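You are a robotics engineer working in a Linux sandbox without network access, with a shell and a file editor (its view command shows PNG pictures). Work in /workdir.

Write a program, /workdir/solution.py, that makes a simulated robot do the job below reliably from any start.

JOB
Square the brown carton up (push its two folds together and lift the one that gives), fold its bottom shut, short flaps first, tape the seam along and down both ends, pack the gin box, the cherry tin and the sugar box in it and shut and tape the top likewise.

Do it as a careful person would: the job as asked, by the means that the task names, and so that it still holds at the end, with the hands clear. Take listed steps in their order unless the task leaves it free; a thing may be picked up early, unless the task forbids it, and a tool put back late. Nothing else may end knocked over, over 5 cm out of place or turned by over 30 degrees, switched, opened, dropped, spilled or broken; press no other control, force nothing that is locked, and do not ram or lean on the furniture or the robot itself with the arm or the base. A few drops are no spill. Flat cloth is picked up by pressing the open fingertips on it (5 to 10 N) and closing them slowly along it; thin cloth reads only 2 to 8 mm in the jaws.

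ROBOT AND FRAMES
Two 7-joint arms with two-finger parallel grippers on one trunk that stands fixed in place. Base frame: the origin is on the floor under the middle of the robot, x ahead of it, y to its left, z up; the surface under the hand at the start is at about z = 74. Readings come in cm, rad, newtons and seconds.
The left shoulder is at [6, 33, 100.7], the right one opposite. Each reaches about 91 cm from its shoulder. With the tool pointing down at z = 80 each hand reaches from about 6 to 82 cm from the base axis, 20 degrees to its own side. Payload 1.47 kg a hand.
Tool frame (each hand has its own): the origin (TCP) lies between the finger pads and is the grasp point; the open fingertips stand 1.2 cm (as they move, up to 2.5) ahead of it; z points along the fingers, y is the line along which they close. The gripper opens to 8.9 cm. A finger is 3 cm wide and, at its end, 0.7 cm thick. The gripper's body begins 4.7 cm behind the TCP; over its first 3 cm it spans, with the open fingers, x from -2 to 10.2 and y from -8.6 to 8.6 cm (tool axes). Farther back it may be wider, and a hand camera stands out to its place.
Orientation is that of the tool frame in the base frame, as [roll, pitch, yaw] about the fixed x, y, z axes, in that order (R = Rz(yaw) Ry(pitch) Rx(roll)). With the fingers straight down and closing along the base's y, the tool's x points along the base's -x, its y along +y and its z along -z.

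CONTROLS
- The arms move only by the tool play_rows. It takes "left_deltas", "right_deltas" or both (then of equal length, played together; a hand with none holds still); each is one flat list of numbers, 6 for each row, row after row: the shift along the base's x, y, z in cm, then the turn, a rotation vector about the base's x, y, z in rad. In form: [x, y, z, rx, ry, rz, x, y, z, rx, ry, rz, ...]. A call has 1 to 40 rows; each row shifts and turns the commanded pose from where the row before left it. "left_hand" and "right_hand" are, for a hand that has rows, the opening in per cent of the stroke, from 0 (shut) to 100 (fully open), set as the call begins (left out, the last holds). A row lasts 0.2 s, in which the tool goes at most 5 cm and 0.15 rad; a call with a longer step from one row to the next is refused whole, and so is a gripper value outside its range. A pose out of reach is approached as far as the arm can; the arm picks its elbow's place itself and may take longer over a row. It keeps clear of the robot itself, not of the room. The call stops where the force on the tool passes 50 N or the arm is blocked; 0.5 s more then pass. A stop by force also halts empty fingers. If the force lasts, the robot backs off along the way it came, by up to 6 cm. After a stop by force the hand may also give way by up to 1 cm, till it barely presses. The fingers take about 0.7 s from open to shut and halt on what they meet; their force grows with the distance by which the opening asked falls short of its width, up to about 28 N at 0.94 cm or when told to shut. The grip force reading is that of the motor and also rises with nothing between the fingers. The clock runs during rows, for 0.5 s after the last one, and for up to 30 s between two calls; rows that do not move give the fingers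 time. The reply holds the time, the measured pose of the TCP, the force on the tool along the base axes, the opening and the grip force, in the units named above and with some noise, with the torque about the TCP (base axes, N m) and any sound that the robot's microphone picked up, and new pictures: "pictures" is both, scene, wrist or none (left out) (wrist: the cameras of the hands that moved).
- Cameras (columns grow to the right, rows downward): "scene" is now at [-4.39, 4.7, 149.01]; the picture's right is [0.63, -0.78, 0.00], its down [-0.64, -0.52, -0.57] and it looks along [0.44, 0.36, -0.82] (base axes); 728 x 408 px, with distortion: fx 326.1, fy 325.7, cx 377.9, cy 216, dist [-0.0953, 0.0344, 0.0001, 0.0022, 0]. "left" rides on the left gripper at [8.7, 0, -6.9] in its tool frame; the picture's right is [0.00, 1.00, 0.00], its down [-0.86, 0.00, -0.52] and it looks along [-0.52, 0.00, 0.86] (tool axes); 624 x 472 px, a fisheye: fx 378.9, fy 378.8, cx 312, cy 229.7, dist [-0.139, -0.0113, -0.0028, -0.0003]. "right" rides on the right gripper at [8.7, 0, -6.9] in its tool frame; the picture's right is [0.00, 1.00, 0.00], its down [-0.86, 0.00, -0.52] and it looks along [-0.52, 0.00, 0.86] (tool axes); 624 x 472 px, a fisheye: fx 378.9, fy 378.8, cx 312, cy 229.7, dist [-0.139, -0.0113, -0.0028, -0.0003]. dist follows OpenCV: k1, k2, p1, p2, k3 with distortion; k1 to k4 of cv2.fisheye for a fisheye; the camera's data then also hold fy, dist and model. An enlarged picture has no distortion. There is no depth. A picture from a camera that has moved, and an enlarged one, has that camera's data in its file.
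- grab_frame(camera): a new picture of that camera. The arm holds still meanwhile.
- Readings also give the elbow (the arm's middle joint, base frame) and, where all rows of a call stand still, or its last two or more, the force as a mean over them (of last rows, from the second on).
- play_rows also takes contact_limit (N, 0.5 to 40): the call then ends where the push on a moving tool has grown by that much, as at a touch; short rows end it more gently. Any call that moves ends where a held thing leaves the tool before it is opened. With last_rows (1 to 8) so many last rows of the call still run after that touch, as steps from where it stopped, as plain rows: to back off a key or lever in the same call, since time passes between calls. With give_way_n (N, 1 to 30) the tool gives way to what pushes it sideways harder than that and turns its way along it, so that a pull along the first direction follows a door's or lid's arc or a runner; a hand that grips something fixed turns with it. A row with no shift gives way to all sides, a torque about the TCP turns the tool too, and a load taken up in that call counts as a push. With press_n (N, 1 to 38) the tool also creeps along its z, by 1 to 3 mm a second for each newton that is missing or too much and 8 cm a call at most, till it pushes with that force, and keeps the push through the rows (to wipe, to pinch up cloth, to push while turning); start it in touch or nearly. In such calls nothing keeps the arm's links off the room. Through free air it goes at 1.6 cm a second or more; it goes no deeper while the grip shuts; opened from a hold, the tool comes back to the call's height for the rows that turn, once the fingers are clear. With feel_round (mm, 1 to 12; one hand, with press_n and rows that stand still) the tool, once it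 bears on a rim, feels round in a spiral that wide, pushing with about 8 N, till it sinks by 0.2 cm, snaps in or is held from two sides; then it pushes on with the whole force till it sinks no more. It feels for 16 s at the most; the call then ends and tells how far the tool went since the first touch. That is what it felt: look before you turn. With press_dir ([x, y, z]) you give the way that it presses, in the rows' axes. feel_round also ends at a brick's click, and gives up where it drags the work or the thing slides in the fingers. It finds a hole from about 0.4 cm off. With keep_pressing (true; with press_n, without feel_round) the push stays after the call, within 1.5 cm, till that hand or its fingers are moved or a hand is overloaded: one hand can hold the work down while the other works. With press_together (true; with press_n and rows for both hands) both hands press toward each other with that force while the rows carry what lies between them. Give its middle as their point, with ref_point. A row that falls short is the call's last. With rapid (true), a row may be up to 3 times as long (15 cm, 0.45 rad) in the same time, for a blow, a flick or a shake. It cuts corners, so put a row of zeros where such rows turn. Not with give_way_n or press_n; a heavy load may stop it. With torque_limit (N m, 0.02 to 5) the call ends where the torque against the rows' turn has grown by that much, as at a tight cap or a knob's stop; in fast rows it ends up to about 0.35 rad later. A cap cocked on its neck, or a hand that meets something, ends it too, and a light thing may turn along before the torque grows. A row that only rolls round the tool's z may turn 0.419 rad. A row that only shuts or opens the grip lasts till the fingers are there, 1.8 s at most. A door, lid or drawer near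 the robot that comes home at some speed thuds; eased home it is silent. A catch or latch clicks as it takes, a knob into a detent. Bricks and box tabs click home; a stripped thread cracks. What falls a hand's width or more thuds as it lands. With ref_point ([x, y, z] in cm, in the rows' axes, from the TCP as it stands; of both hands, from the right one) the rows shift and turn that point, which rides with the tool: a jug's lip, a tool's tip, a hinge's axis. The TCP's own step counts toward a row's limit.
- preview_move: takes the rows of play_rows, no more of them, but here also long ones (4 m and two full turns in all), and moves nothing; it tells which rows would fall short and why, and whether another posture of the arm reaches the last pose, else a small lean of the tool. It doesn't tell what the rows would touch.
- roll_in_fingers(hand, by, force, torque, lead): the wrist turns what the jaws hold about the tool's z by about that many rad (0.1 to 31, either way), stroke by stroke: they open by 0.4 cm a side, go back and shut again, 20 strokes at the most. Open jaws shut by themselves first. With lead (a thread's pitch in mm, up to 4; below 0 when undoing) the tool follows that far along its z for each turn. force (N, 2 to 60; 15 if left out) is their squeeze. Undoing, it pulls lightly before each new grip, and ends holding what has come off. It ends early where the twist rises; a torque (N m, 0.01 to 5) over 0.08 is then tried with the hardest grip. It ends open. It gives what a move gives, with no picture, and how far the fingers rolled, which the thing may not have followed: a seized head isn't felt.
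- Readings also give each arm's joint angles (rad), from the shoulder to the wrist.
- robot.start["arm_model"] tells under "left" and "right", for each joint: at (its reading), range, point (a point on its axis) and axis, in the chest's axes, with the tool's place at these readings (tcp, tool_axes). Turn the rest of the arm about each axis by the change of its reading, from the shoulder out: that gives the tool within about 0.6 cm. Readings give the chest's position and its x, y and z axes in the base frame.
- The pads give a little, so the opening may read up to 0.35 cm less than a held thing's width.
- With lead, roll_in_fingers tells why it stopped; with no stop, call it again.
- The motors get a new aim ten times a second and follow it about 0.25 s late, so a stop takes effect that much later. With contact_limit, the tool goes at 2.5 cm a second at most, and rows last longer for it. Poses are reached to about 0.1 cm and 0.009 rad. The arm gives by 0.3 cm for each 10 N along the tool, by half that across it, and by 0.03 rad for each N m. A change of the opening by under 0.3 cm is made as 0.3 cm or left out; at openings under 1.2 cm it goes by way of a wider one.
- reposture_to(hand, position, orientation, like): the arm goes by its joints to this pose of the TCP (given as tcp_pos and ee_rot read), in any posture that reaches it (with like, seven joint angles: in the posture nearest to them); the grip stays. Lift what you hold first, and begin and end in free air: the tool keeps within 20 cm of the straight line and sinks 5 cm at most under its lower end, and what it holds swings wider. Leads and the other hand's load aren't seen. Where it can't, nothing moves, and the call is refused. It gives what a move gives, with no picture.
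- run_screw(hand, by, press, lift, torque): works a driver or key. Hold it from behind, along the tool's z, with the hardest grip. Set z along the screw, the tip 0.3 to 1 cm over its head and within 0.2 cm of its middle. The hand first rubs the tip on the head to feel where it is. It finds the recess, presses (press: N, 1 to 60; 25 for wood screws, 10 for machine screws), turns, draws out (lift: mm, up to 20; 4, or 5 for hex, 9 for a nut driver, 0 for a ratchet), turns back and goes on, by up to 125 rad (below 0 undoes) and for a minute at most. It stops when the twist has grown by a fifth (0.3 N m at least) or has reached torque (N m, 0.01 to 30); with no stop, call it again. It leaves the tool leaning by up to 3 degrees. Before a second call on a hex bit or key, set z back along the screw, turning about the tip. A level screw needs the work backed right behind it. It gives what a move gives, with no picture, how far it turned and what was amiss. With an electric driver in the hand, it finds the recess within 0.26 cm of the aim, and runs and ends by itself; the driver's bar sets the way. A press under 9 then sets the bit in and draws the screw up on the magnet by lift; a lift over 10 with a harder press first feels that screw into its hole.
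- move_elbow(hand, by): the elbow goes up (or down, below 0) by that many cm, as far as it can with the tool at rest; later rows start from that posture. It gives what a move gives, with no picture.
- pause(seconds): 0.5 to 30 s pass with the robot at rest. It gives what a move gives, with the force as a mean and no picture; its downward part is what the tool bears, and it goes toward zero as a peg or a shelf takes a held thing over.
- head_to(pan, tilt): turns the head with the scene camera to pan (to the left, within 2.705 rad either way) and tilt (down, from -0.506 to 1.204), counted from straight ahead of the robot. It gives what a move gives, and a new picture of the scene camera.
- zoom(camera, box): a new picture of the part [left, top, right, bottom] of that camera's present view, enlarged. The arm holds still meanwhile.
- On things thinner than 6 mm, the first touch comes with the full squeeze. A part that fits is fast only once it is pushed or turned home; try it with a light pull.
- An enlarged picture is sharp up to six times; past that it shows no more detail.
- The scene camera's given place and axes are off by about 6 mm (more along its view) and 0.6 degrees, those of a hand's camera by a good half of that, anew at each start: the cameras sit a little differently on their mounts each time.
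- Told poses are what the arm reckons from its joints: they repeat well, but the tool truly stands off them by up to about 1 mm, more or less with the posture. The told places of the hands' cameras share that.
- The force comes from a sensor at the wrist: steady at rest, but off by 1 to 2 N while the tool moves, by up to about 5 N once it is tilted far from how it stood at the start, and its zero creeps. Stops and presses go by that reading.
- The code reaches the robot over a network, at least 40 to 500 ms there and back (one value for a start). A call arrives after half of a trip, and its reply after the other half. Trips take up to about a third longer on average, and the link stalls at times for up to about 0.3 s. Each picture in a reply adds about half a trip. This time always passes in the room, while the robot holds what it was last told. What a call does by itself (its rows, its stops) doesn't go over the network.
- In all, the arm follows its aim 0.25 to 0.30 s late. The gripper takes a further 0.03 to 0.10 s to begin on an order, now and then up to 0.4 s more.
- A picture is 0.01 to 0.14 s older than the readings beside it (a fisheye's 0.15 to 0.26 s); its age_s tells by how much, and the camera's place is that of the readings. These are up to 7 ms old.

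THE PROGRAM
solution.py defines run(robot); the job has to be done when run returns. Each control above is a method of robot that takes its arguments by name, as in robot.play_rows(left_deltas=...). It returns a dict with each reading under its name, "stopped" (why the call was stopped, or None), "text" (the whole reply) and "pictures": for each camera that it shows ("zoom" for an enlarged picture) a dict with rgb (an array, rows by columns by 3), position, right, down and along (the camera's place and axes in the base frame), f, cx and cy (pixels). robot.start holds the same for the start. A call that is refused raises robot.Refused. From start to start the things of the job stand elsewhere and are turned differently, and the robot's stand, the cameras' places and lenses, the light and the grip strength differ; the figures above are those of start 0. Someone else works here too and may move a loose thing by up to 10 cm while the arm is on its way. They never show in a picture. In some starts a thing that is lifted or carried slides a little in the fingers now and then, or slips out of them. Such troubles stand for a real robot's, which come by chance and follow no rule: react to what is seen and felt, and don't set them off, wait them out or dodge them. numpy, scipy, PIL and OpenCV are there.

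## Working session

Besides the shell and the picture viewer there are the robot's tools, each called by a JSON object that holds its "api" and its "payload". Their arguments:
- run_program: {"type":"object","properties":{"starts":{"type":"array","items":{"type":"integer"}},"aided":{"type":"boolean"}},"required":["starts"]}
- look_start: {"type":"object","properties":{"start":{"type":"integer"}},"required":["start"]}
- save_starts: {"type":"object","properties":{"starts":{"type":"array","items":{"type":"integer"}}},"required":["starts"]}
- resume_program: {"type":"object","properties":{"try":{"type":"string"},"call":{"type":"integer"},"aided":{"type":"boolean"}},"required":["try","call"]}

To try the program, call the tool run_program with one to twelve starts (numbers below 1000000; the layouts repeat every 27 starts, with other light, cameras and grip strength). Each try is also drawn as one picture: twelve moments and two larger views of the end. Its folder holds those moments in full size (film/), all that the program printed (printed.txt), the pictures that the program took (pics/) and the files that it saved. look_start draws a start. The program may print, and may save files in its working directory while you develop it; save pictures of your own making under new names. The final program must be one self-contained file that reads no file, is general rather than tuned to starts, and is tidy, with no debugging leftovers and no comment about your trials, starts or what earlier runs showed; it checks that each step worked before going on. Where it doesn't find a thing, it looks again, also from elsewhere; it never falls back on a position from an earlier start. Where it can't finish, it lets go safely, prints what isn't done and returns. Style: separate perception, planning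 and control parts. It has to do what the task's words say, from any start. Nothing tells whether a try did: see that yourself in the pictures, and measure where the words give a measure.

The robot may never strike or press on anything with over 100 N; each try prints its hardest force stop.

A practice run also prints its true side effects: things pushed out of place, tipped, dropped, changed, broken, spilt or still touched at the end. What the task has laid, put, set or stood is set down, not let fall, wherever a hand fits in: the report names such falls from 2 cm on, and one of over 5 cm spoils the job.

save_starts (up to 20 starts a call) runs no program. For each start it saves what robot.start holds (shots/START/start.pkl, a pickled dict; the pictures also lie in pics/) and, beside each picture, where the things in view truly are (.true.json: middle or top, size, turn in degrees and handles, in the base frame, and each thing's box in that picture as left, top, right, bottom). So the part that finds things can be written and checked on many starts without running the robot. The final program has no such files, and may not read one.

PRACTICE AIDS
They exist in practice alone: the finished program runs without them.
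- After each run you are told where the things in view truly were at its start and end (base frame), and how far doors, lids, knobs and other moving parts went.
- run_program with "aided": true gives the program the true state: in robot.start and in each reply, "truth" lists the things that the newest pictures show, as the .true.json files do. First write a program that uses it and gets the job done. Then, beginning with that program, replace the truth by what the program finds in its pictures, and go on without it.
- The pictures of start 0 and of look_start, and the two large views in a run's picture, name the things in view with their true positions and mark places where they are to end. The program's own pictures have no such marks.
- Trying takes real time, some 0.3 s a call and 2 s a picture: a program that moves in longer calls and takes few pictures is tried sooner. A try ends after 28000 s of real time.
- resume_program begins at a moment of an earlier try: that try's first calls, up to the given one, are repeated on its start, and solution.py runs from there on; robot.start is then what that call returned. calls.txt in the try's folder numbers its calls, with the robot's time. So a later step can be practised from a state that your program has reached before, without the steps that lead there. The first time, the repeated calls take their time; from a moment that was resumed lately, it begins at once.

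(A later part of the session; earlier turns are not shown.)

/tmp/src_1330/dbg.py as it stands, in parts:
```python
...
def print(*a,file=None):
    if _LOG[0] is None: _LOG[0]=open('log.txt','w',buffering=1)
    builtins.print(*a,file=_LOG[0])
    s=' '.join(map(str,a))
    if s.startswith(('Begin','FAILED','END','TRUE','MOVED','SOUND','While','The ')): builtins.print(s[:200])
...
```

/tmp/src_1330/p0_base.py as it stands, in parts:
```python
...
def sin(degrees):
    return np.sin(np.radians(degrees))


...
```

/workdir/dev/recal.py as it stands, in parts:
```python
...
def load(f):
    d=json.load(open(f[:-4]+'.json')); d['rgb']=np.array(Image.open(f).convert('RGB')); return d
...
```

```bash
cd /workdir; cat src/dbg.py; cat src/mk.sh; cat dev/exp_tug.py
```

```text
import pickle, base64, time, traceback, sys, builtins
_LOG=[None]
def print(*a,file=None):
    if _LOG[0] is None: _LOG[0]=open('log.txt','w',buffering=1)
    builtins.print(*a,file=_LOG[0])
    s=' '.join(map(str,a))
    if s.startswith(('Begin','FAILED','END','TRUE','MOVED','SOUND','While','The ')): builtins.print(s[:200])
np.set_printoptions(precision=2,suppress=True,linewidth=200)
def _f(x):
    if isinstance(x,(float,np.floating)): return round(float(x),2)
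    if isinstance(x,Spot): return '(%.1f %.1f %.1f)'%(x.x,x.y,x.yaw)
    return x
def log(*a): print(*[_f(x) for x in a])
def show(h,tag=''):
    L=h.reply
    print(tag,'t',L['time_s'],*[f"| {k[0]} {L[k+'_tcp_pos']} F{L[k+'_wrist_force']} w{L[k+'_gripper_width']}" for k in HANDS])
def _T(r): return {t['name']:t for t in r.get('truth',[])}
def _tl(T):
    s=' '.join(f"{n[13:].replace(' flap','').replace('bottom','B').replace('top','T').replace(' ','').replace('wall','W').replace('front','f').replace('back','b').replace('left','l').replace('right','r')}={t['now']:.0f}" for n,t in sorted(T.items()) if 'now' in t and abs(t['now'])>1.5)
    c=T.get('brown carton'); return s+' | '+str(c and (c['centre'],c['yaw'],c['tilt']))
def truth(h,tag='',cam='scene',quiet=False):
    if not AIDED[0]: return {}
    T=_T(h.robot.grab_frame(camera=cam))
    if not quiet: print('  #',tag,_tl(T))
    return T
def check(job,m):
    spot=m.spot if m else job.spot
    T=_T(job.eyes.robot.last); o=''
    W=[T.get('brown carton'+n) for n in ('',' back wall',' left wall',' right wall')]
    for a,b in ((0,1),(2,3)):
        if W[a] and W[b] and isinstance(job.shape,Carton):
            c=(np.array(W[a]['centre'])+W[b]['centre'])/2; o='err %.2f %.2f z%.1f yaw %.1f'%(spot.x-c[0],spot.y-c[1],c[2],wrap(spot.yaw-bearing(np.array(W[a]['centre'])-W[b]['centre']),90))
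    if isinstance(job.shape,Sleeve) and W[0]:
        y=W[0]['yaw']; c=np.array(W[0]['centre'])+heading(y)*8.1; o='err %.2f %.2f yaw %.1f'%(spot.x-c[0],spot.y-c[1],wrap(spot.yaw-y,90))
    log('carton',job.spot,'->',spot,m and 'q%.2f h%.2f k%.2f'%(m.quality,m.hidden,m.kept),o)
def check_all(job):
    T=_T(job.eyes.robot.last); log('room',job.room.front,job.room.left,job.room.leaflet,'fix',*job.eyes.fix.values())
    for n,p in job.things.items():
        t=T.get('red '+n if n==GUN else n)
        if t: b=t['handles'][0] if n==GUN else t['centre']; log(' ',n,p,'err',p.x-b[0],p.y-b[1],wrap(p.yaw-t['yaw'],SHAPES[n].period))
    check(job,None)
def goods(job):
    T=_T(job.eyes.robot.last)
    for n in GOODS:
        if n in T: log('  ',n,job.spot.local(np.array(T[n]['centre'])),wrap(T[n]['yaw']-job.spot.yaw,180),T[n]['tilt'])
def slip(h):
    if not AIDED[0]: return
    t=_T(h.robot.grab_frame(camera='right')).get('red tape gun')
    if not t: print('  slip: no gun'); return
    p,R=h.pose('right'); F=R@GRASP_AXES.T
    c=F.T@(np.array(t['centre'])-p)+GRASP; g=F.T@(np.array(t['handles'][0])-p)+GRASP; d=c-g
    print('  slip h',g,'about v %.1f about w %.1f'%(np.degrees(np.arctan2(d[2],d[0])),np.degrees(np.arctan2(d[1],d[0]))-10.4))
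def swung(hand,margin,q,n):
    if margin<1 or n>1: log('swing',hand,margin,q,n)
def rolled(r,mark):
    h=r.hands; o=[l for l in h.reply['text'].split('\n') if 'heard' in l]
    log('  roll',mark.point,round(float(np.degrees(np.arcsin(mark.axes[2,1])))),'F',r.force(mark.axes),'err',r.error,*o)
def in_hand(job,name):
    if not AIDED[0]: return
    h=job.hands; t=_T(h.robot.grab_frame(camera='left')).get(name)
    if t:
        p,R=h.pose('left'); p0,R0=hold_pose(name,Spot(0,0,0)); d=R0@R.T@(np.array(t['centre'])-p)+p0-Z*(TABLE+GOODS[name][2]/2)
        log('  in hand',d,'yaw',wrap(t['yaw']-bearing(R[:,0]),180),'tilt',t['tilt'])
def snap(job):
    t=_T(job.eyes.robot.grab_frame(camera='scene')).get('red tape gun'); print('  gun',t and (t['centre'],t['yaw'],t['tilt'],t['handles']))
def troubled(job):
    print(traceback.format_exc(limit=-2)); show(job.hands,'TROUBLE'); truth(job.hands,'TROUBLE')
AIDED=[False]; FRESH=0
class Proxy:
    def __init__(s,robot,n): s.r=robot; s.n=n; s.start=s.last=robot.start; s.Refused=robot.Refused; AIDED[0]='truth' in robot.start; s.seen={}; s.job=None; s.quiet=set()
    def __getattr__(s,k):
        f=getattr(s.r,k)
        def g(**kw):
            s.n+=1; before=s.job.hands.reply; s.last=r=f(**kw)
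            if k=='reposture_to':
                hd=kw['hand']; q0=np.array(before[hd+'_joint angles']); q1=np.array(r[hd+'_joint angles']); a=s.job.hands.arms[hd]
                cl=a.clearance(q0+(q1-q0)*np.linspace(0,1,40)[:,None],s.job.obstacles()[-1:]).min()
                print('  repo',s.n,hd,q0,'->',q1,'off %.2f'%(np.abs(q1-kw['like']).max() if 'like' in kw else -1),'max %.2f'%np.abs(q1-q0).max(),'dt %.1f'%(r['time_s']-before['time_s']),'clear %.1f'%cl,[l for l in r['text'].split('\n') if not l.startswith(('time','left_','right_','chest','head pan','right joints','left joints'))])
            if k=='preview_move':
                if 'every row is in' not in r['text']: print('preview',r['text'][:500])
                return r
            for l in r['text'].split('\n'):
                if 'leant' in l: print('SOUND',s.n,l,r.get('left_joint angles'),r.get('right_joint angles'))
                if 'heard' in l and not set(l[6:].replace(',',' ').split())<={'rip','snap'}: print('SOUND',s.n,l)
            if k in('play_rows','reposture_to') and s.job.things:
                for hd in HANDS:
                    q=np.array([r[hd+'_joint angles']]); G=s.job.hands.arms[hd].balls(q); c=np.concatenate([g[0] for g in G],1); rr=np.concatenate([g[1] for g in G])
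                    for nm,b in zip(('leaf','win'),fixtures(s.job.room)):
                        d=(b.distance(c)-rr)[0]+.5
                        if d.min()<0.7: print('  close',s.n,hd,nm,'ball',d.argmin(),round(d.min(),1),q[0])
            for n,t in _T(r).items():
                if n in GOODS or n=='red tape gun':
                    if sys._getframe(4).f_code.co_name=='drag' or sys._getframe(5).f_code.co_name=='drag': s.quiet.add(n)
                    c=np.array(t['centre']); m=n.replace('red ','')
                    if n in s.seen and np.linalg.norm(c-s.seen[n])>1 and m not in s.job.hands.held.values() and m not in s.job.packed and m not in s.quiet: print('TRUE MOVE',s.n,n,s.seen[n],c,t['yaw'],t['tilt'])
                    s.seen[n]=c; s.quiet.discard(m)
            s.quiet|=set(s.job.hands.held.values())
            return r
        return g
def run(robot):
    robot=Proxy(robot,0); job=robot.job=Job(robot); first=0; notes=[]
    if CK:
        ck=pickle.loads(base64.b64decode(CK)); robot.n=ck['n']; first=ck['k']+1
        mk=lambda v: Spot(*v)
        st=lambda m:[s for s in (LYING,CROSSWISE,LENGTHWISE,ON_END) if np.allclose(s,m)][0]
        job.things={n:mk(v) for n,v in ck['things'].items()}; job.spot=mk(ck['spot']); job.shape=FLAT if ck['shape'] is None else Carton(st(ck['shape'][0]),*ck['shape'][1:])
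        r=ck['room']; job.hands.room=Room(r[0],r[1],mk(r[2])); job.hands.aim=ck['aim']; job.eyes.edges=r[:2]; job.eyes.fix=ck['fix']; job.eyes.wide=dict(ck['wide'],rgb=np.zeros(ck['wide']['rgb'],np.uint8))
        if FRESH: job.hands.aim={h:job.hands.pose(h) for h in HANDS}; robot.n=FRESH
        for k,v in ck['more'].items(): setattr(job,k,v)
        job.gun_home=mk(ck['home']) if 'home' in ck else job.things[GUN]
        if ck['k'] in (6,18): job.hands.note('right',GUN,GUN_LOAD)
    steps=[s for _,part in job.parts() for s in part]; T0=time.time()
    for k in range(first,len(steps)):
        step=steps[k]; name=getattr(step,'__name__',None) or step.func.__name__+' '+step.args[0]; t0=time.time(); print('==',k,name,'call',robot.n,'t',job.hands.reply['time_s'])
        try: job.achieve(step)
        except Exception:
            print(traceback.format_exc(limit=-3)); truth(job.hands,'FAILED'); print('FAILED in',k,name); job.let_go(); break
        t=lambda p:(p.x,p.y,p.yaw)
        pickle.dump(dict(n=robot.n,k=k,things={n:t(p) for n,p in job.things.items()},spot=t(job.spot),shape=None if job.shape is FLAT else (job.shape.stance,job.shape.flaps,job.shape.other_flaps),
            room=(job.room.front,job.room.left,t(job.room.leaflet)),aim=job.hands.aim,fix=job.eyes.fix,wide={**{a:b for a,b in job.eyes.wide.items() if a!='rgb'},'rgb':job.eyes.wide['rgb'].shape},
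            home=t(job.gun_home),more=dict(packed=job.packed,mirror=job.mirror)),open(f'ck{k}.pkl','wb'))
        if k==LAST: break
    if 'EXP' in globals():
        try: EXP(job)
        except Exception: print(traceback.format_exc(limit=-3)); print('FAILED exp')
    print('END after',k,name,'call',robot.n,'real %.0f'%(time.time()-T0))
# usage: mk.sh [LAST [RUNDIR CK]]
cd /workdir/src; cat p0_base.py p1*.py p2*.py p3*.py p4*.py p5*.py dbg.py > ../solution.py
python3 - "$@" >> ../solution.py <<'PY'
import sys,base64,pickle
a=sys.argv[1:]; print('LAST =',a[0] if a else 99)
if len(a)>1:
    b=open(f'/workdir/runs/{a[1]}/ck{a[2]}.pkl','rb').read(); print('CK =',repr(base64.b64encode(b).decode())); print('resume at call',pickle.loads(b)['n'],file=sys.stderr)
else: print('CK = None')
PY
python3 -m py_compile ../solution.py
def EXP(job):
    job.park(); room,home=job.room,job.gun_home; layout=partial(gun_layout,home,room); hands=job.hands
    print('== flip'); job.move_gun(RIGHT_SIDE_UP,ON_EDGE,[layout(30)],[(1,45,0)]); job.park()
    [m]=job.look([(ON_EDGE,job.things[GUN])],4,15); log('on edge',job.things[GUN],m.spot,m.quality); job.things[GUN]=m.spot
    V=[(135,-4,0),(108,-4,0),(180,-9,10),(108,0,0),(135,2,0),(112,-5,0)]
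    k=int(round(room.front))%len(V); log('variant',k,V[k])
    roll,dy,yaw=V[k]
    odd=Gun(turn(X,roll),4.0,GUN_PARTS)
    job.move_gun(ON_EDGE,odd,[Spot(min(home.x+2,56),home.y+dy,yaw)],[(-1,45,0)]); job.park(); snap(job); job.things[GUN]=job.gun_home
    job.gun_misses=2*(k==2)
    print('== rescue'); job.achieve(job.return_gun); snap(job)
```

```bash
cd /workdir; cat dev/mock.py | head -120; ls runs | tail -15; ls runs/072_71/ runs/072_71/pics | head -30
```

```text
import sys,pickle,time,inspect,traceback,builtins
sys.path.insert(0,'/workdir')
import solution as S
from solution import *
print=builtins.print
L=pickle.load(open('/workdir/dev/layouts.pkl','rb')); RM=pickle.load(open('/workdir/dev/rooms.pkl','rb'))
V='-v' in sys.argv
for n in 'rivals log show truth slip goods check check_all in_hand troubled swung rolled'.split(): setattr(S,n,(lambda *a,**k:None))
if V: S.log=lambda *a: print('    ',*[S._f(x) for x in a])
S.print=lambda *a: print('   !',*a)
def why(a,q,room):
    q=q[None]; (l,r),(h,hr)=a.balls(q); e,er=np.concatenate([l,h],1),np.r_[r,hr]; lf,w=(b.distance(e)-er+.5 for b in fixtures(room)[:2])
    T=dict(sing=12*(np.hypot(np.sin(q[:,1:2]),np.cos(q[:,2:3]))-.25),win=w+3*np.minimum(w-1.5,0),leaf=lf+3*np.minimum(lf-1.5,0),mast=np.hypot(e[...,0]+8,e[...,1])-er-6,table=l[...,2]-r-TABLE-6,lim=25*np.minimum(q-a.low,a.high-q),stretch=25*(q[:,3:4]-.35),upset=25*(a.forward(q)[1][:,2:]@a.load.top+.25))
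    k=min(T,key=lambda k:T[k].min()); return k+str(T[k].argmin())
class Mock:
    step=0
    class Refused(Exception): pass
    def __init__(s,st):
        s.start=st; s.arms={h:Arm(st,h) for h in HANDS}; s.q={h:np.array(st[h+'_joint angles'],float) for h in HANDS}
        s.cmd={h:s.fk(h) for h in HANDS}; s.t=0; s.reset(); s.w=dict(left=8.9,right=8.9)
    def reset(s): s.m={}; s.why={}
    def low(s,k,v): s.m[k]=min(s.m.get(k,99),float(v))
    def fk(s,h): p,R,_,_=s.arms[h].forward(s.q[h][None]); return p[0],R[0]
    def note(s,h):
        a=s.arms[h]; m=a.margin(s.q[h][None],s.job.room)[0]
        if m<s.m.get(h[0],99): s.why[h[0]]=why(a,s.q[h],s.job.room)+'/'+inspect.stack()[1].function[:4]
        s.low(h[0],m)
        B={k:s.arms[k].balls(s.q[k][None]) for k in HANDS}
        c={k:np.vstack([g[0][0] for g in B[k]]) for k in HANDS}; r={k:np.concatenate([g[1] for g in B[k]]) for k in HANDS}
        D=np.linalg.norm(c['left'][:,None]-c['right'][None],axis=-1)-r['left'][:,None]-r['right'][None]
        if D.min()+2<s.m.get('arms',99): s.why['arms']='%d-%d/'%np.unravel_index(D.argmin(),D.shape)+inspect.stack()[1].function[:4]
        s.low('arms',D.min()+2)
        j=s.job; T={n:p for n,p in j.things.items() if n not in j.hands.held.values() and n not in s.busy}
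        P=hand_points(s.fk(h),s.w[h]); s.low('things',clearance(P,bulks(T))+1)
        s.low('fix',clearance(P,fixtures(j.room)))
        if any(f.function in('drag','pick','take_gun','put_gun_back') and 'self' in f.frame.f_locals and f.frame.f_locals['self'] is j for f in inspect.stack(0)[:8]): s.low('carton',clearance(P,j.obstacles()[1:])+.5)
        if j.hands.held.get(h)==GUN:
            p,R=s.fk(h); G=p+(np.vstack([SHAPES[GUN].points-Z*2.9,block((3,3,5.5),ROLLER)])-GRASP)@(R@GRASP_AXES.T).T
            s.low('gunfix',clearance(G,fixtures(j.room)))
    def reply(s):
        o=dict(stopped=None,text='heard: rip snap' if s.snap else 'heard: rip',time_s=s.t)
        for h in HANDS:
            p,R=s.fk(h); o[h+'_tcp_pos']=p; o[h+'_ee_rot']=Rotation.from_matrix(R).as_euler('xyz'); o[h+'_joint angles']=s.q[h]; o[h+'_gripper_width']=s.w[h]
        return o
    snap=False; busy=()
    def play_rows(s,**k):
        for h in HANDS:
            if h+'_hand' in k: s.w[h]=k[h+'_hand']*.089
            if s.job.hands.held[h] and h+'_hand' not in k: s.w[h]=GRIPS[s.job.hands.held[h]][1]-.4
        rows={h:np.reshape(k[h+'_deltas'],(-1,6)) for h in HANDS if h+'_deltas' in k}
        for i in range(len(next(iter(rows.values())))):
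            d=0.2
            for h,r in rows.items():
                assert np.linalg.norm(r[i,:3])<=5 and np.linalg.norm(r[i,3:])<=.15
                s.cmd[h]=s.cmd[h][0]+r[i,:3],Rotation.from_rotvec(r[i,3:]).as_matrix()@s.cmd[h][1]
                q,short=s.arms[h].solve(s.cmd[h],s.q[h][None],4); s.low('jump',1.5-np.abs(q[0]-s.q[h]).max()*2); s.q[h]=q[0]; s.low('short'+h[0],1.3-short[0]); s.note(h)
                if 'contact_limit' in k: d=max(d,np.linalg.norm(r[i,:3])/2.5)
            s.t+=d
        s.t+=.8; s.snap=s.job.hands.held.get('right')==GUN and 32<np.degrees(np.arcsin((s.cmd['right'][1]@GRASP_AXES.T)[2,1]))<40 and s.cmd['right'][0][2]<TABLE+s.job.shape.top+12
        return s.reply()
    def reposture_to(s,hand,position,orientation,like):
        s.cmd[hand]=np.array(position),Rotation.from_euler('xyz',orientation).as_matrix(); q0=s.q[hand]; q1=np.array(like)
        P=s.arms[hand].forward(q0+(q1-q0)*np.linspace(0,1,30)[:,None])[0]; d=P[-1]-P[0]; t=np.clip((P-P[0])@d/max(d@d,1e-6),0,1); dev=np.linalg.norm(P-P[0]-t[:,None]*d,axis=1).max(); sink=min(P[0,2],P[-1,2])-P[:,2].min()
        s.nrep=getattr(s,'nrep',0)+1
        if '-g' in sys.argv and s.job.hands.held[hand]==GUN: print('   gun swing',s.step,'dev %.0f'%dev)
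        if dev>17 or sink>4: print('   stray',s.step,hand,'dev %.0f sink %.1f'%(dev,sink),q0.round(1),q1.round(1),'far',P[np.linalg.norm(P-P[0]-t[:,None]*d,axis=1).argmax()].round(0),P[0].round(0),P[-1].round(0))
        for f in np.linspace(0,1,12): s.q[hand]=q0+(q1-q0)*f; s.note(hand)
        s.t+=3.5; return s.reply()
    def preview_move(s,right_deltas):
        way=[s.cmd['right']]
        for r in np.reshape(right_deltas,(-1,6)): way.append((way[-1][0]+r[:3],Rotation.from_rotvec(r[3:]).as_matrix()@way[-1][1]))
        m=s.arms['right'].follow(s.q['right'][None],way,s.job.room)[0][0]
        if m<-3: print('   gun swings')
        return dict(text='every row is in reach' if m>=-3 else '')
    def pause(s,seconds): s.t+=seconds; return s.reply()
def trial(n):
    st=pickle.load(open(f'/workdir/shots/{n}/start.pkl','rb')); r=Mock(st); job=r.job=Job(r); h=job.hands
    T=L[n][1]; f=T['flat carton']
    def survey():
        job.park(); h.room=Room(RM[n][0],RM[n][1],Spot(*RM[n][2])); job.things={k:Spot(**v) for k,v in T.items() if k!='flat carton'}; job.spot=Spot(f['x'],f['y'],f['yaw']+90); job.gun_home=job.things[GUN]
        for hand,names in (('left',GOODS),('right',[GUN])):
            for side in (90,-90): job.swing(hand,[look_pose([middle_of(k,job.things[k]) for k in names],job.room,side,job.obstacles())])
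            job.park(hand)
    job.survey=survey
    for hd in HANDS:
        def st_(a,b,o=h.arms[hd].stations,hd=hd):
            q=o(a,b)
            if len(q): print('   split',r.step,hd[0],len(q)+1,a.round(1),b.round(1))
            return q
        h.arms[hd].stations=st_
    def confirm(a,t): job.shape,job.spot=a,t
    job.confirm=confirm; job.find_carton=job.look_round=lambda:None; job.stand_back=job.park; job.check_tape=lambda:job.park()
    job.gun_seat=lambda:np.zeros(3)
    def sight(hand,name):
        r.busy=(name,); p,R=r.fk(hand); C=np.array([[0,1,0],[-.86,0,-.52],[-.52,0,.86]]); pic=dict(st['pictures'][hand]); pic.update(position=p+R@(8.7,0,-6.9),right=R@C[0],down=R@C[1],along=R@C[2])
        px=View(pic,np.zeros(6),(38,46)).project(job.things[name].world(SHAPES[name].points)); ins=((px>0)&(px<(624,400))).all(1).mean()
        if ins<.8: print('   view',name,'%.2f'%ins)
        return True
    job.sight=sight; S.share_seen=lambda *a:1; job.eyes.wrist=lambda h:None
    h.forces=lambda:dict.fromkeys(HANDS,np.zeros(3)); h.force=lambda k:np.array([0,20*SIDES[k],20.])
    def press(hands,way,force,reach,zero=None): h.move({k:[shifted(h.aim[k],way*.5)] for k in hands}); return dict.fromkeys(hands,.5)
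    h.press=press; Roller.climb=Roller.run; Roller.adjust=lambda s,m:(s.run([m]),True)[1]
    def grip(hand,w):
        h.move({hand:[h.aim[hand]]},grip={hand:w},rest=4); fr=inspect.stack()[1]
        r.w[hand]=h.reply[hand+'_gripper_width']=w=w if w else {'turn':.36,'take':2.2 if hand=='right' else GOODS[fr.frame.f_locals['name']][1] if 'name' in fr.frame.f_locals else 0}.get(fr.function) or GRIPS[fr.frame.f_locals['name']]; return w
    h.grip=grip; h.heard=lambda s: s=='rip' or np.degrees(np.arcsin((h.aim['right'][1]@GRASP_AXES.T)[2,1]))<40
    od=job.drag
    def drag(name,t): print('   drag',name,S._f(job.things[name]),S._f(t)); od(name,t)
    job.drag=drag
    t0=time.time(); print('start',n,'front %.0f left %.0f back %.0f'%(RM[n][0],RM[n][1],Room(0,0,Spot(*RM[n][2])).back))
    for k,step in enumerate(s for _,part in job.parts() for s in part):
        name=getattr(step,'__name__',None) or step.func.__name__+' '+step.args[0]; r.reset(); r.step=k; t1=time.time()
        if 'gun' not in name: r.busy=()
        if V: print('  ==',k,name)
        try: step()
        except Trouble as e: print('  ',k,name,'TROUBLE',e); break
        bad=' '.join('%s=%.1f %s'%(a,b,r.why.get(a,'')) for a,b in r.m.items() if b<(0.5 if a in('l','r','jump') else 1) and not(k==0 and b>-.5))
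        if bad or V: print('  ',k,name,S._f(job.spot),bad,*(['cpu %.0f'%(time.time()-t1)] if V else []))
    print('   sim %.0f cpu %.0f repostures %d'%(r.t,time.time()-t0,r.nrep),flush=True)
for a in sys.argv[1:]:
071_start5
071_start7
072_start63
072_start64
072_start65
072_start66
072_start67
072_start68
072_start69
072_start70
072_start71
072_start72
072_start73
072_start74
073_start65ls: cannot access 'runs/072_71/': No such file or directory
ls: cannot access 'runs/072_71/pics': No such file or directory
```

```bash
cd /workdir; for d in runs/069_* runs/070_* runs/072_*; do echo -n "$(basename $d) "; grep -m1 '^room' $d/log.txt | cut -d'f' -f1 | tr '\n' ' '; grep -m1 '^  tape gun' $d/log.txt | cut -d'e' -f1-2; done; grep -h "^find tape gun" runs/0[4-7]*/log.txt | head -80
```

```text
069_start39 room 32.75 51.5 (78.2 2.6 3.0)  069_start40 room 37.5 51.5 (87.8 8.1 0.0)  069_start41 room 47.5 51.5 (95.5 13.2 -4.0)  069_start42 room 48.0 51.25 (89.5 18.0 -6.0)  069_start43 room 37.5 51.5 (82.8 17.4 -15.0)  069_start44 room 32.75 51.25 (80.5 -3.0 5.0)  069_start45 room 18.5 61.25 (66.5 16.9 1.0)  069_start46 room 42.0 46.75 (86.9 -6.5 -8.0)  069_start47 room 37.75 51.5 (87.2 8.1 0.0)  069_start48 room 23.25 56.75 (71.4 17.0 3.0)  069_start49 room 42.0 46.75 (84.0 11.5 -15.0)  069_start50 room 37.75 51.75 (82.0 20.8 -3.0)  070_start51 room 32.5 51.5 (82.8 9.2 0.0)  070_start52 room 48.5 51.25 (94.9 14.8 -8.0)  070_start53 room 32.88 49.75 (82.0 8.4 0.0)  070_start54 room 28.0 61.25 (77.2 21.1 3.0)  070_start55 room 37.5 51.5 (85.0 17.9 3.0)  070_start56 room 37.5 46.25 (79.0 10.6 -17.0)  070_start57 room 38.75 56.5 (81.1 13.0 2.0)  070_start58 room 37.5 51.0 (81.8 3.1 -1.0)  070_start59 room 38.0 46.5 (87.2 12.4 -1.0)  070_start60 room 32.5 46.5 (81.1 -4.6 3.0)  070_start61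 room 42.25 46.5 (92.2 3.0 0.0)  070_start62 room 48.5 47.0 (97.8 0.4 -2.0)  072_start63 room 42.25 46.25 (90.8 5.2 -3.0)  072_start64 room 37.5 51.75 (87.5 8.1 0.0)  072_start65 room 37.75 51.25 (83.0 11.5 2.0)  072_start66 room 32.5 51.75 (78.4 2.9 3.0)  072_start67 room 37.25 51.75 (87.2 8.1 0.0)  072_start68 room 47.0 51.25 (95.4 13.5 -3.0)  072_start69 room 48.75 51.5 (89.4 18.4 -6.0)  072_start70 room 37.5 51.5 (82.6 17.2 -15.0)  072_start71 room 32.5 50.75 (81.0 -3.1 6.0)  072_start72 room 18.5 61.25 (66.5 17.1 1.0)  072_start73 room 42.75 46.75 (86.6 -7.0 -8.0)  072_start74 room 37.5 51.5 (87.5 8.2 0.0)  find tape gun (41.5 3.9 -17.7) 0.04
find tape gun (40.3 8.6 -50.0) 0.0
find tape gun (83.5 -43.3 -78.2) 0.0
find tape gun (41.1 3.9 -17.3) 0.04
find tape gun (40.5 8.5 -50.0) 0.0
find tape gun (81.9 -43.5 -74.1) 0.0
find tape gun (48.5 4.8 2.4) 0.0
find tape gun (32.5 15.8 -60.0) 0.0
find tape gun (36.5 -6.4 22.5) 0.23
find tape gun (48.5 4.5 3.0) 0.0
find tape gun (32.5 15.8 -60.0) 0.0
find tape gun (36.5 -6.4 22.3) 0.22
find tape gun (48.6 4.3 4.0) 0.0
find tape gun (32.5 15.8 -60.0) 0.0
find tape gun (36.5 -6.4 22.1) 0.22
find tape gun (48.5 4.7 2.8) 0.0
find tape gun (32.5 15.8 -60.0) 0.0
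find tape gun (36.5 -6.3 22.6) 0.24
find tape gun (51.4 7.3 -9.5) 0.5
find tape gun (42.9 6.2 -70.0) 0.0
find tape gun (53.5 1.9 -13.0) 0.63
find tape gun (51.3 7.4 -9.7) 0.5
find tape gun (43.1 6.3 -70.0) 0.0
find tape gun (53.5 1.9 -12.6) 0.63
find tape gun (51.4 7.3 -9.0) 0.49
find tape gun (43.1 6.2 -70.0) 0.0
find tape gun (53.6 1.9 -12.7) 0.63
find tape gun (51.4 7.4 -9.9) 0.5
find tape gun (42.9 6.2 -70.0) 0.0
find tape gun (53.6 1.8 -12.9) 0.62
find tape gun (46.6 -24.5 -6.7) 0.92
find tape gun (42.3 -23.8 -12.6) 0.93
find tape gun (44.5 -27.8 90.6) 0.61 True
find tape gun (69.1 -51.7 84.8) 0.01 False
find tape gun (74.9 -64.4 -44.5) 0.0 True
find tape gun (73.0 -64.4 -59.2) 0.32 False
find tape gun (69.3 -51.2 86.7) 0.0 False
find tape gun (74.8 -65.1 -43.3) 0.0 True
find tape gun (73.6 -66.0 -59.4) 0.32 False
find tape gun (69.4 -51.4 87.4) 0.01 False
find tape gun (75.8 -66.0 -42.5) 0.0 True
find tape gun (70.4 -59.8 -78.4) 0.37 True
find tape gun (69.1 -51.5 83.9) 0.01 False
find tape gun (74.5 -63.9 -41.6) 0.0 True
find tape gun (70.9 -62.2 -78.4) 0.38 True
find tape gun (68.9 -51.8 82.2) 0.01 False
find tape gun (75.2 -64.7 -49.2) 0.0 True
find tape gun (70.1 -58.5 -78.4) 0.35 True
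find tape gun (69.1 -51.7 84.0) 0.0 False
find tape gun (77.7 -68.6 -50.2) 0.0 True
find tape gun (70.6 -60.4 -78.4) 0.39 True
find tape gun (68.6 -51.8 82.1) 0.01 False
find tape gun (79.2 -75.8 135.1) 0.0 True
find tape gun (70.4 -60.2 -78.4) 0.36 True
find tape gun (48.6 -7.1 -170.1) 0.81 True
find tape gun (35.5 -4.7 1.3) 0.84 True
find tape gun (67.5 -21.5 -168.0) 0.78 True
find tape gun (34.8 -17.8 -0.6) 0.93 False False
find tape gun (37.2 -7.8 -1.0) 0.92 False False
find tape gun (49.4 -11.1 -5.8) 0.93 False False
find tape gun (50.6 -27.7 -2.9) 0.74 True False
find tape gun (50.4 -28.0 -2.8) 0.88 True False
find tape gun (50.9 -28.3 -2.6) 0.86 True False
find tape gun (51.4 -28.4 -2.6) 0.84 True False
find tape gun (52.2 -28.6 -0.9) 0.78 True False
find tape gun (52.0 -28.8 -1.7) 0.86 True False
find tape gun (56.2 -19.3 10.2) 0.94 False False
find tape gun (53.1 6.5 -5.7) 0.47 False False
find tape gun (68.3 -67.4 -55.2) 0.0 False False
find tape gun (71.4 12.5 -70.2) 0.9 True False
find tape gun (56.3 7.6 -16.0) 0.62 False True
find tape gun (41.2 5.0 0.9) 0.85 False True
find tape gun (41.3 5.0 1.3) 0.86 False True
find tape gun (42.1 5.1 0.7) 0.85 False True
find tape gun (41.4 5.0 1.4) 0.85 False True
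find tape gun (46.5 -17.8 0.4) 0.79 True False
find tape gun (48.1 -17.7 1.1) 0.86 True False
find tape gun (49.7 -17.8 2.5) 0.86 True False
find tape gun (61.6 -50.7 -53.8) 0.0 False False
find tape gun (66.2 -16.2 132.7) 0.73 True False
```

```bash
cd /workdir; python3 - <<'E'
import pickle,sys
L=pickle.load(open('dev/layouts.pkl','rb')); RM=pickle.load(open('dev/rooms.pkl','rb'))
import numpy as np
for n in range(27):
    g=L[n][1]['tape gun']; r=RM[n]; back=r[2][0]-22*abs(np.sin(np.radians(r[2][2])))
    print(n,'front %.0f left %.0f back %.0f leaf y %.0f'%(r[0],r[1],back,r[2][1]),'gun %.1f %.1f %.0f'%(g['x'],g['y'],g['yaw']))
E
grep -h "MOVED\|^Begin" runs/069_*/log.txt runs/070_*/log.txt runs/072_*/log.txt | cut -c1-90 | sed 's/(.*//' | sort | uniq -c | sort -rn; ls runs/072_start71/pics | head -8
```

```text
0 front 28 left 59 back 78 leaf y 20 gun 44.7 -14.0 -11
1 front 38 left 53 back 84 leaf y 19 gun 52.9 -25.0 0
2 front 38 left 47 back 74 leaf y 11 gun 53.3 -29.2 6
3 front 38 left 56 back 79 leaf y 13 gun 63.0 -19.4 -3
4 front 37 left 52 back 81 leaf y 3 gun 53.4 -23.6 10
5 front 39 left 48 back 88 leaf y 14 gun 58.3 -23.7 -17
6 front 32 left 45 back 78 leaf y -5 gun 48.5 -31.2 12
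7 front 42 left 46 back 91 leaf y 4 gun 57.5 -28.0 -1
8 front 48 left 47 back 98 leaf y 1 gun 59.1 -24.5 -9
9 front 43 left 48 back 91 leaf y 7 gun 66.1 -29.3 6
10 front 40 left 53 back 90 leaf y 9 gun 54.7 -23.0 -2
11 front 38 left 53 back 83 leaf y 12 gun 60.0 -23.5 -5
12 front 32 left 51 back 77 leaf y 3 gun 48.8 -23.3 -6
13 front 36 left 51 back 86 leaf y 7 gun 51.2 -24.2 -2
14 front 47 left 51 back 94 leaf y 12 gun 61.6 -25.7 14
15 front 49 left 52 back 88 leaf y 18 gun 67.0 -26.6 -1
16 front 37 left 50 back 75 leaf y 16 gun 50.9 -19.1 -10
17 front 32 left 51 back 78 leaf y -4 gun 48.6 -22.7 3
18 front 18 left 58 back 66 leaf y 16 gun 38.2 -9.7 -19
19 front 44 left 45 back 85 leaf y -9 gun 56.6 -24.3 -12
20 front 36 left 52 back 85 leaf y 9 gun 51.4 -22.2 -1
21 front 22 left 56 back 69 leaf y 16 gun 43.8 -22.0 15
22 front 42 left 47 back 78 leaf y 12 gun 64.7 -29.0 15
23 front 36 left 52 back 78 leaf y 21 gun 53.7 -20.4 -6
24 front 32 left 53 back 82 leaf y 10 gun 48.2 -20.4 -11
25 front 47 left 51 back 89 leaf y 15 gun 62.0 -24.1 -4
26 front 31 left 52 back 80 leaf y 9 gun 45.4 -22.4 -2
     17 Beginning a step anew: something is in the way of a hand.
      8 Beginning a step anew: a move has ended short.
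      6 Beginning a step anew: the carton is not to be seen in the shape that it should have.
      2 Beginning a step anew: the gin box is not between the fingers.
      2 Beginning a step anew: a move was refused: it found no way there; nothing moved.
      2 Beginning a step anew: a move did not get to its end: stopped in row 8 
      2 Beginning a step anew: a move did not get to its end: stopped in row 6 
      2 Beginning a step anew: a move did not get to its end: stopped in row 5 
      2 Beginning a step anew: a move did not get to its end: stopped in row 10 
      1 Beginning a step anew: the tape gun is not between the fingers.
      1 Beginning a step anew: the tape gun has slid in the fingers.
      1 Beginning a step anew: the strip is not all there.
      1 Beginning a step anew: the left arm has no room for its next move.
      1 Beginning a step anew: a move did not get to its end: stopped in row 4 
      1 Beginning a step anew: a move did not get to its end: stopped in row 2 
      1 Beginning a step anew: a move did not get to its end: stopped in row 17 
000_left.json
000_left.png
000_right.json
000_right.png
000_scene.json
000_scene.png
004_scene.json
004_scene.png
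```

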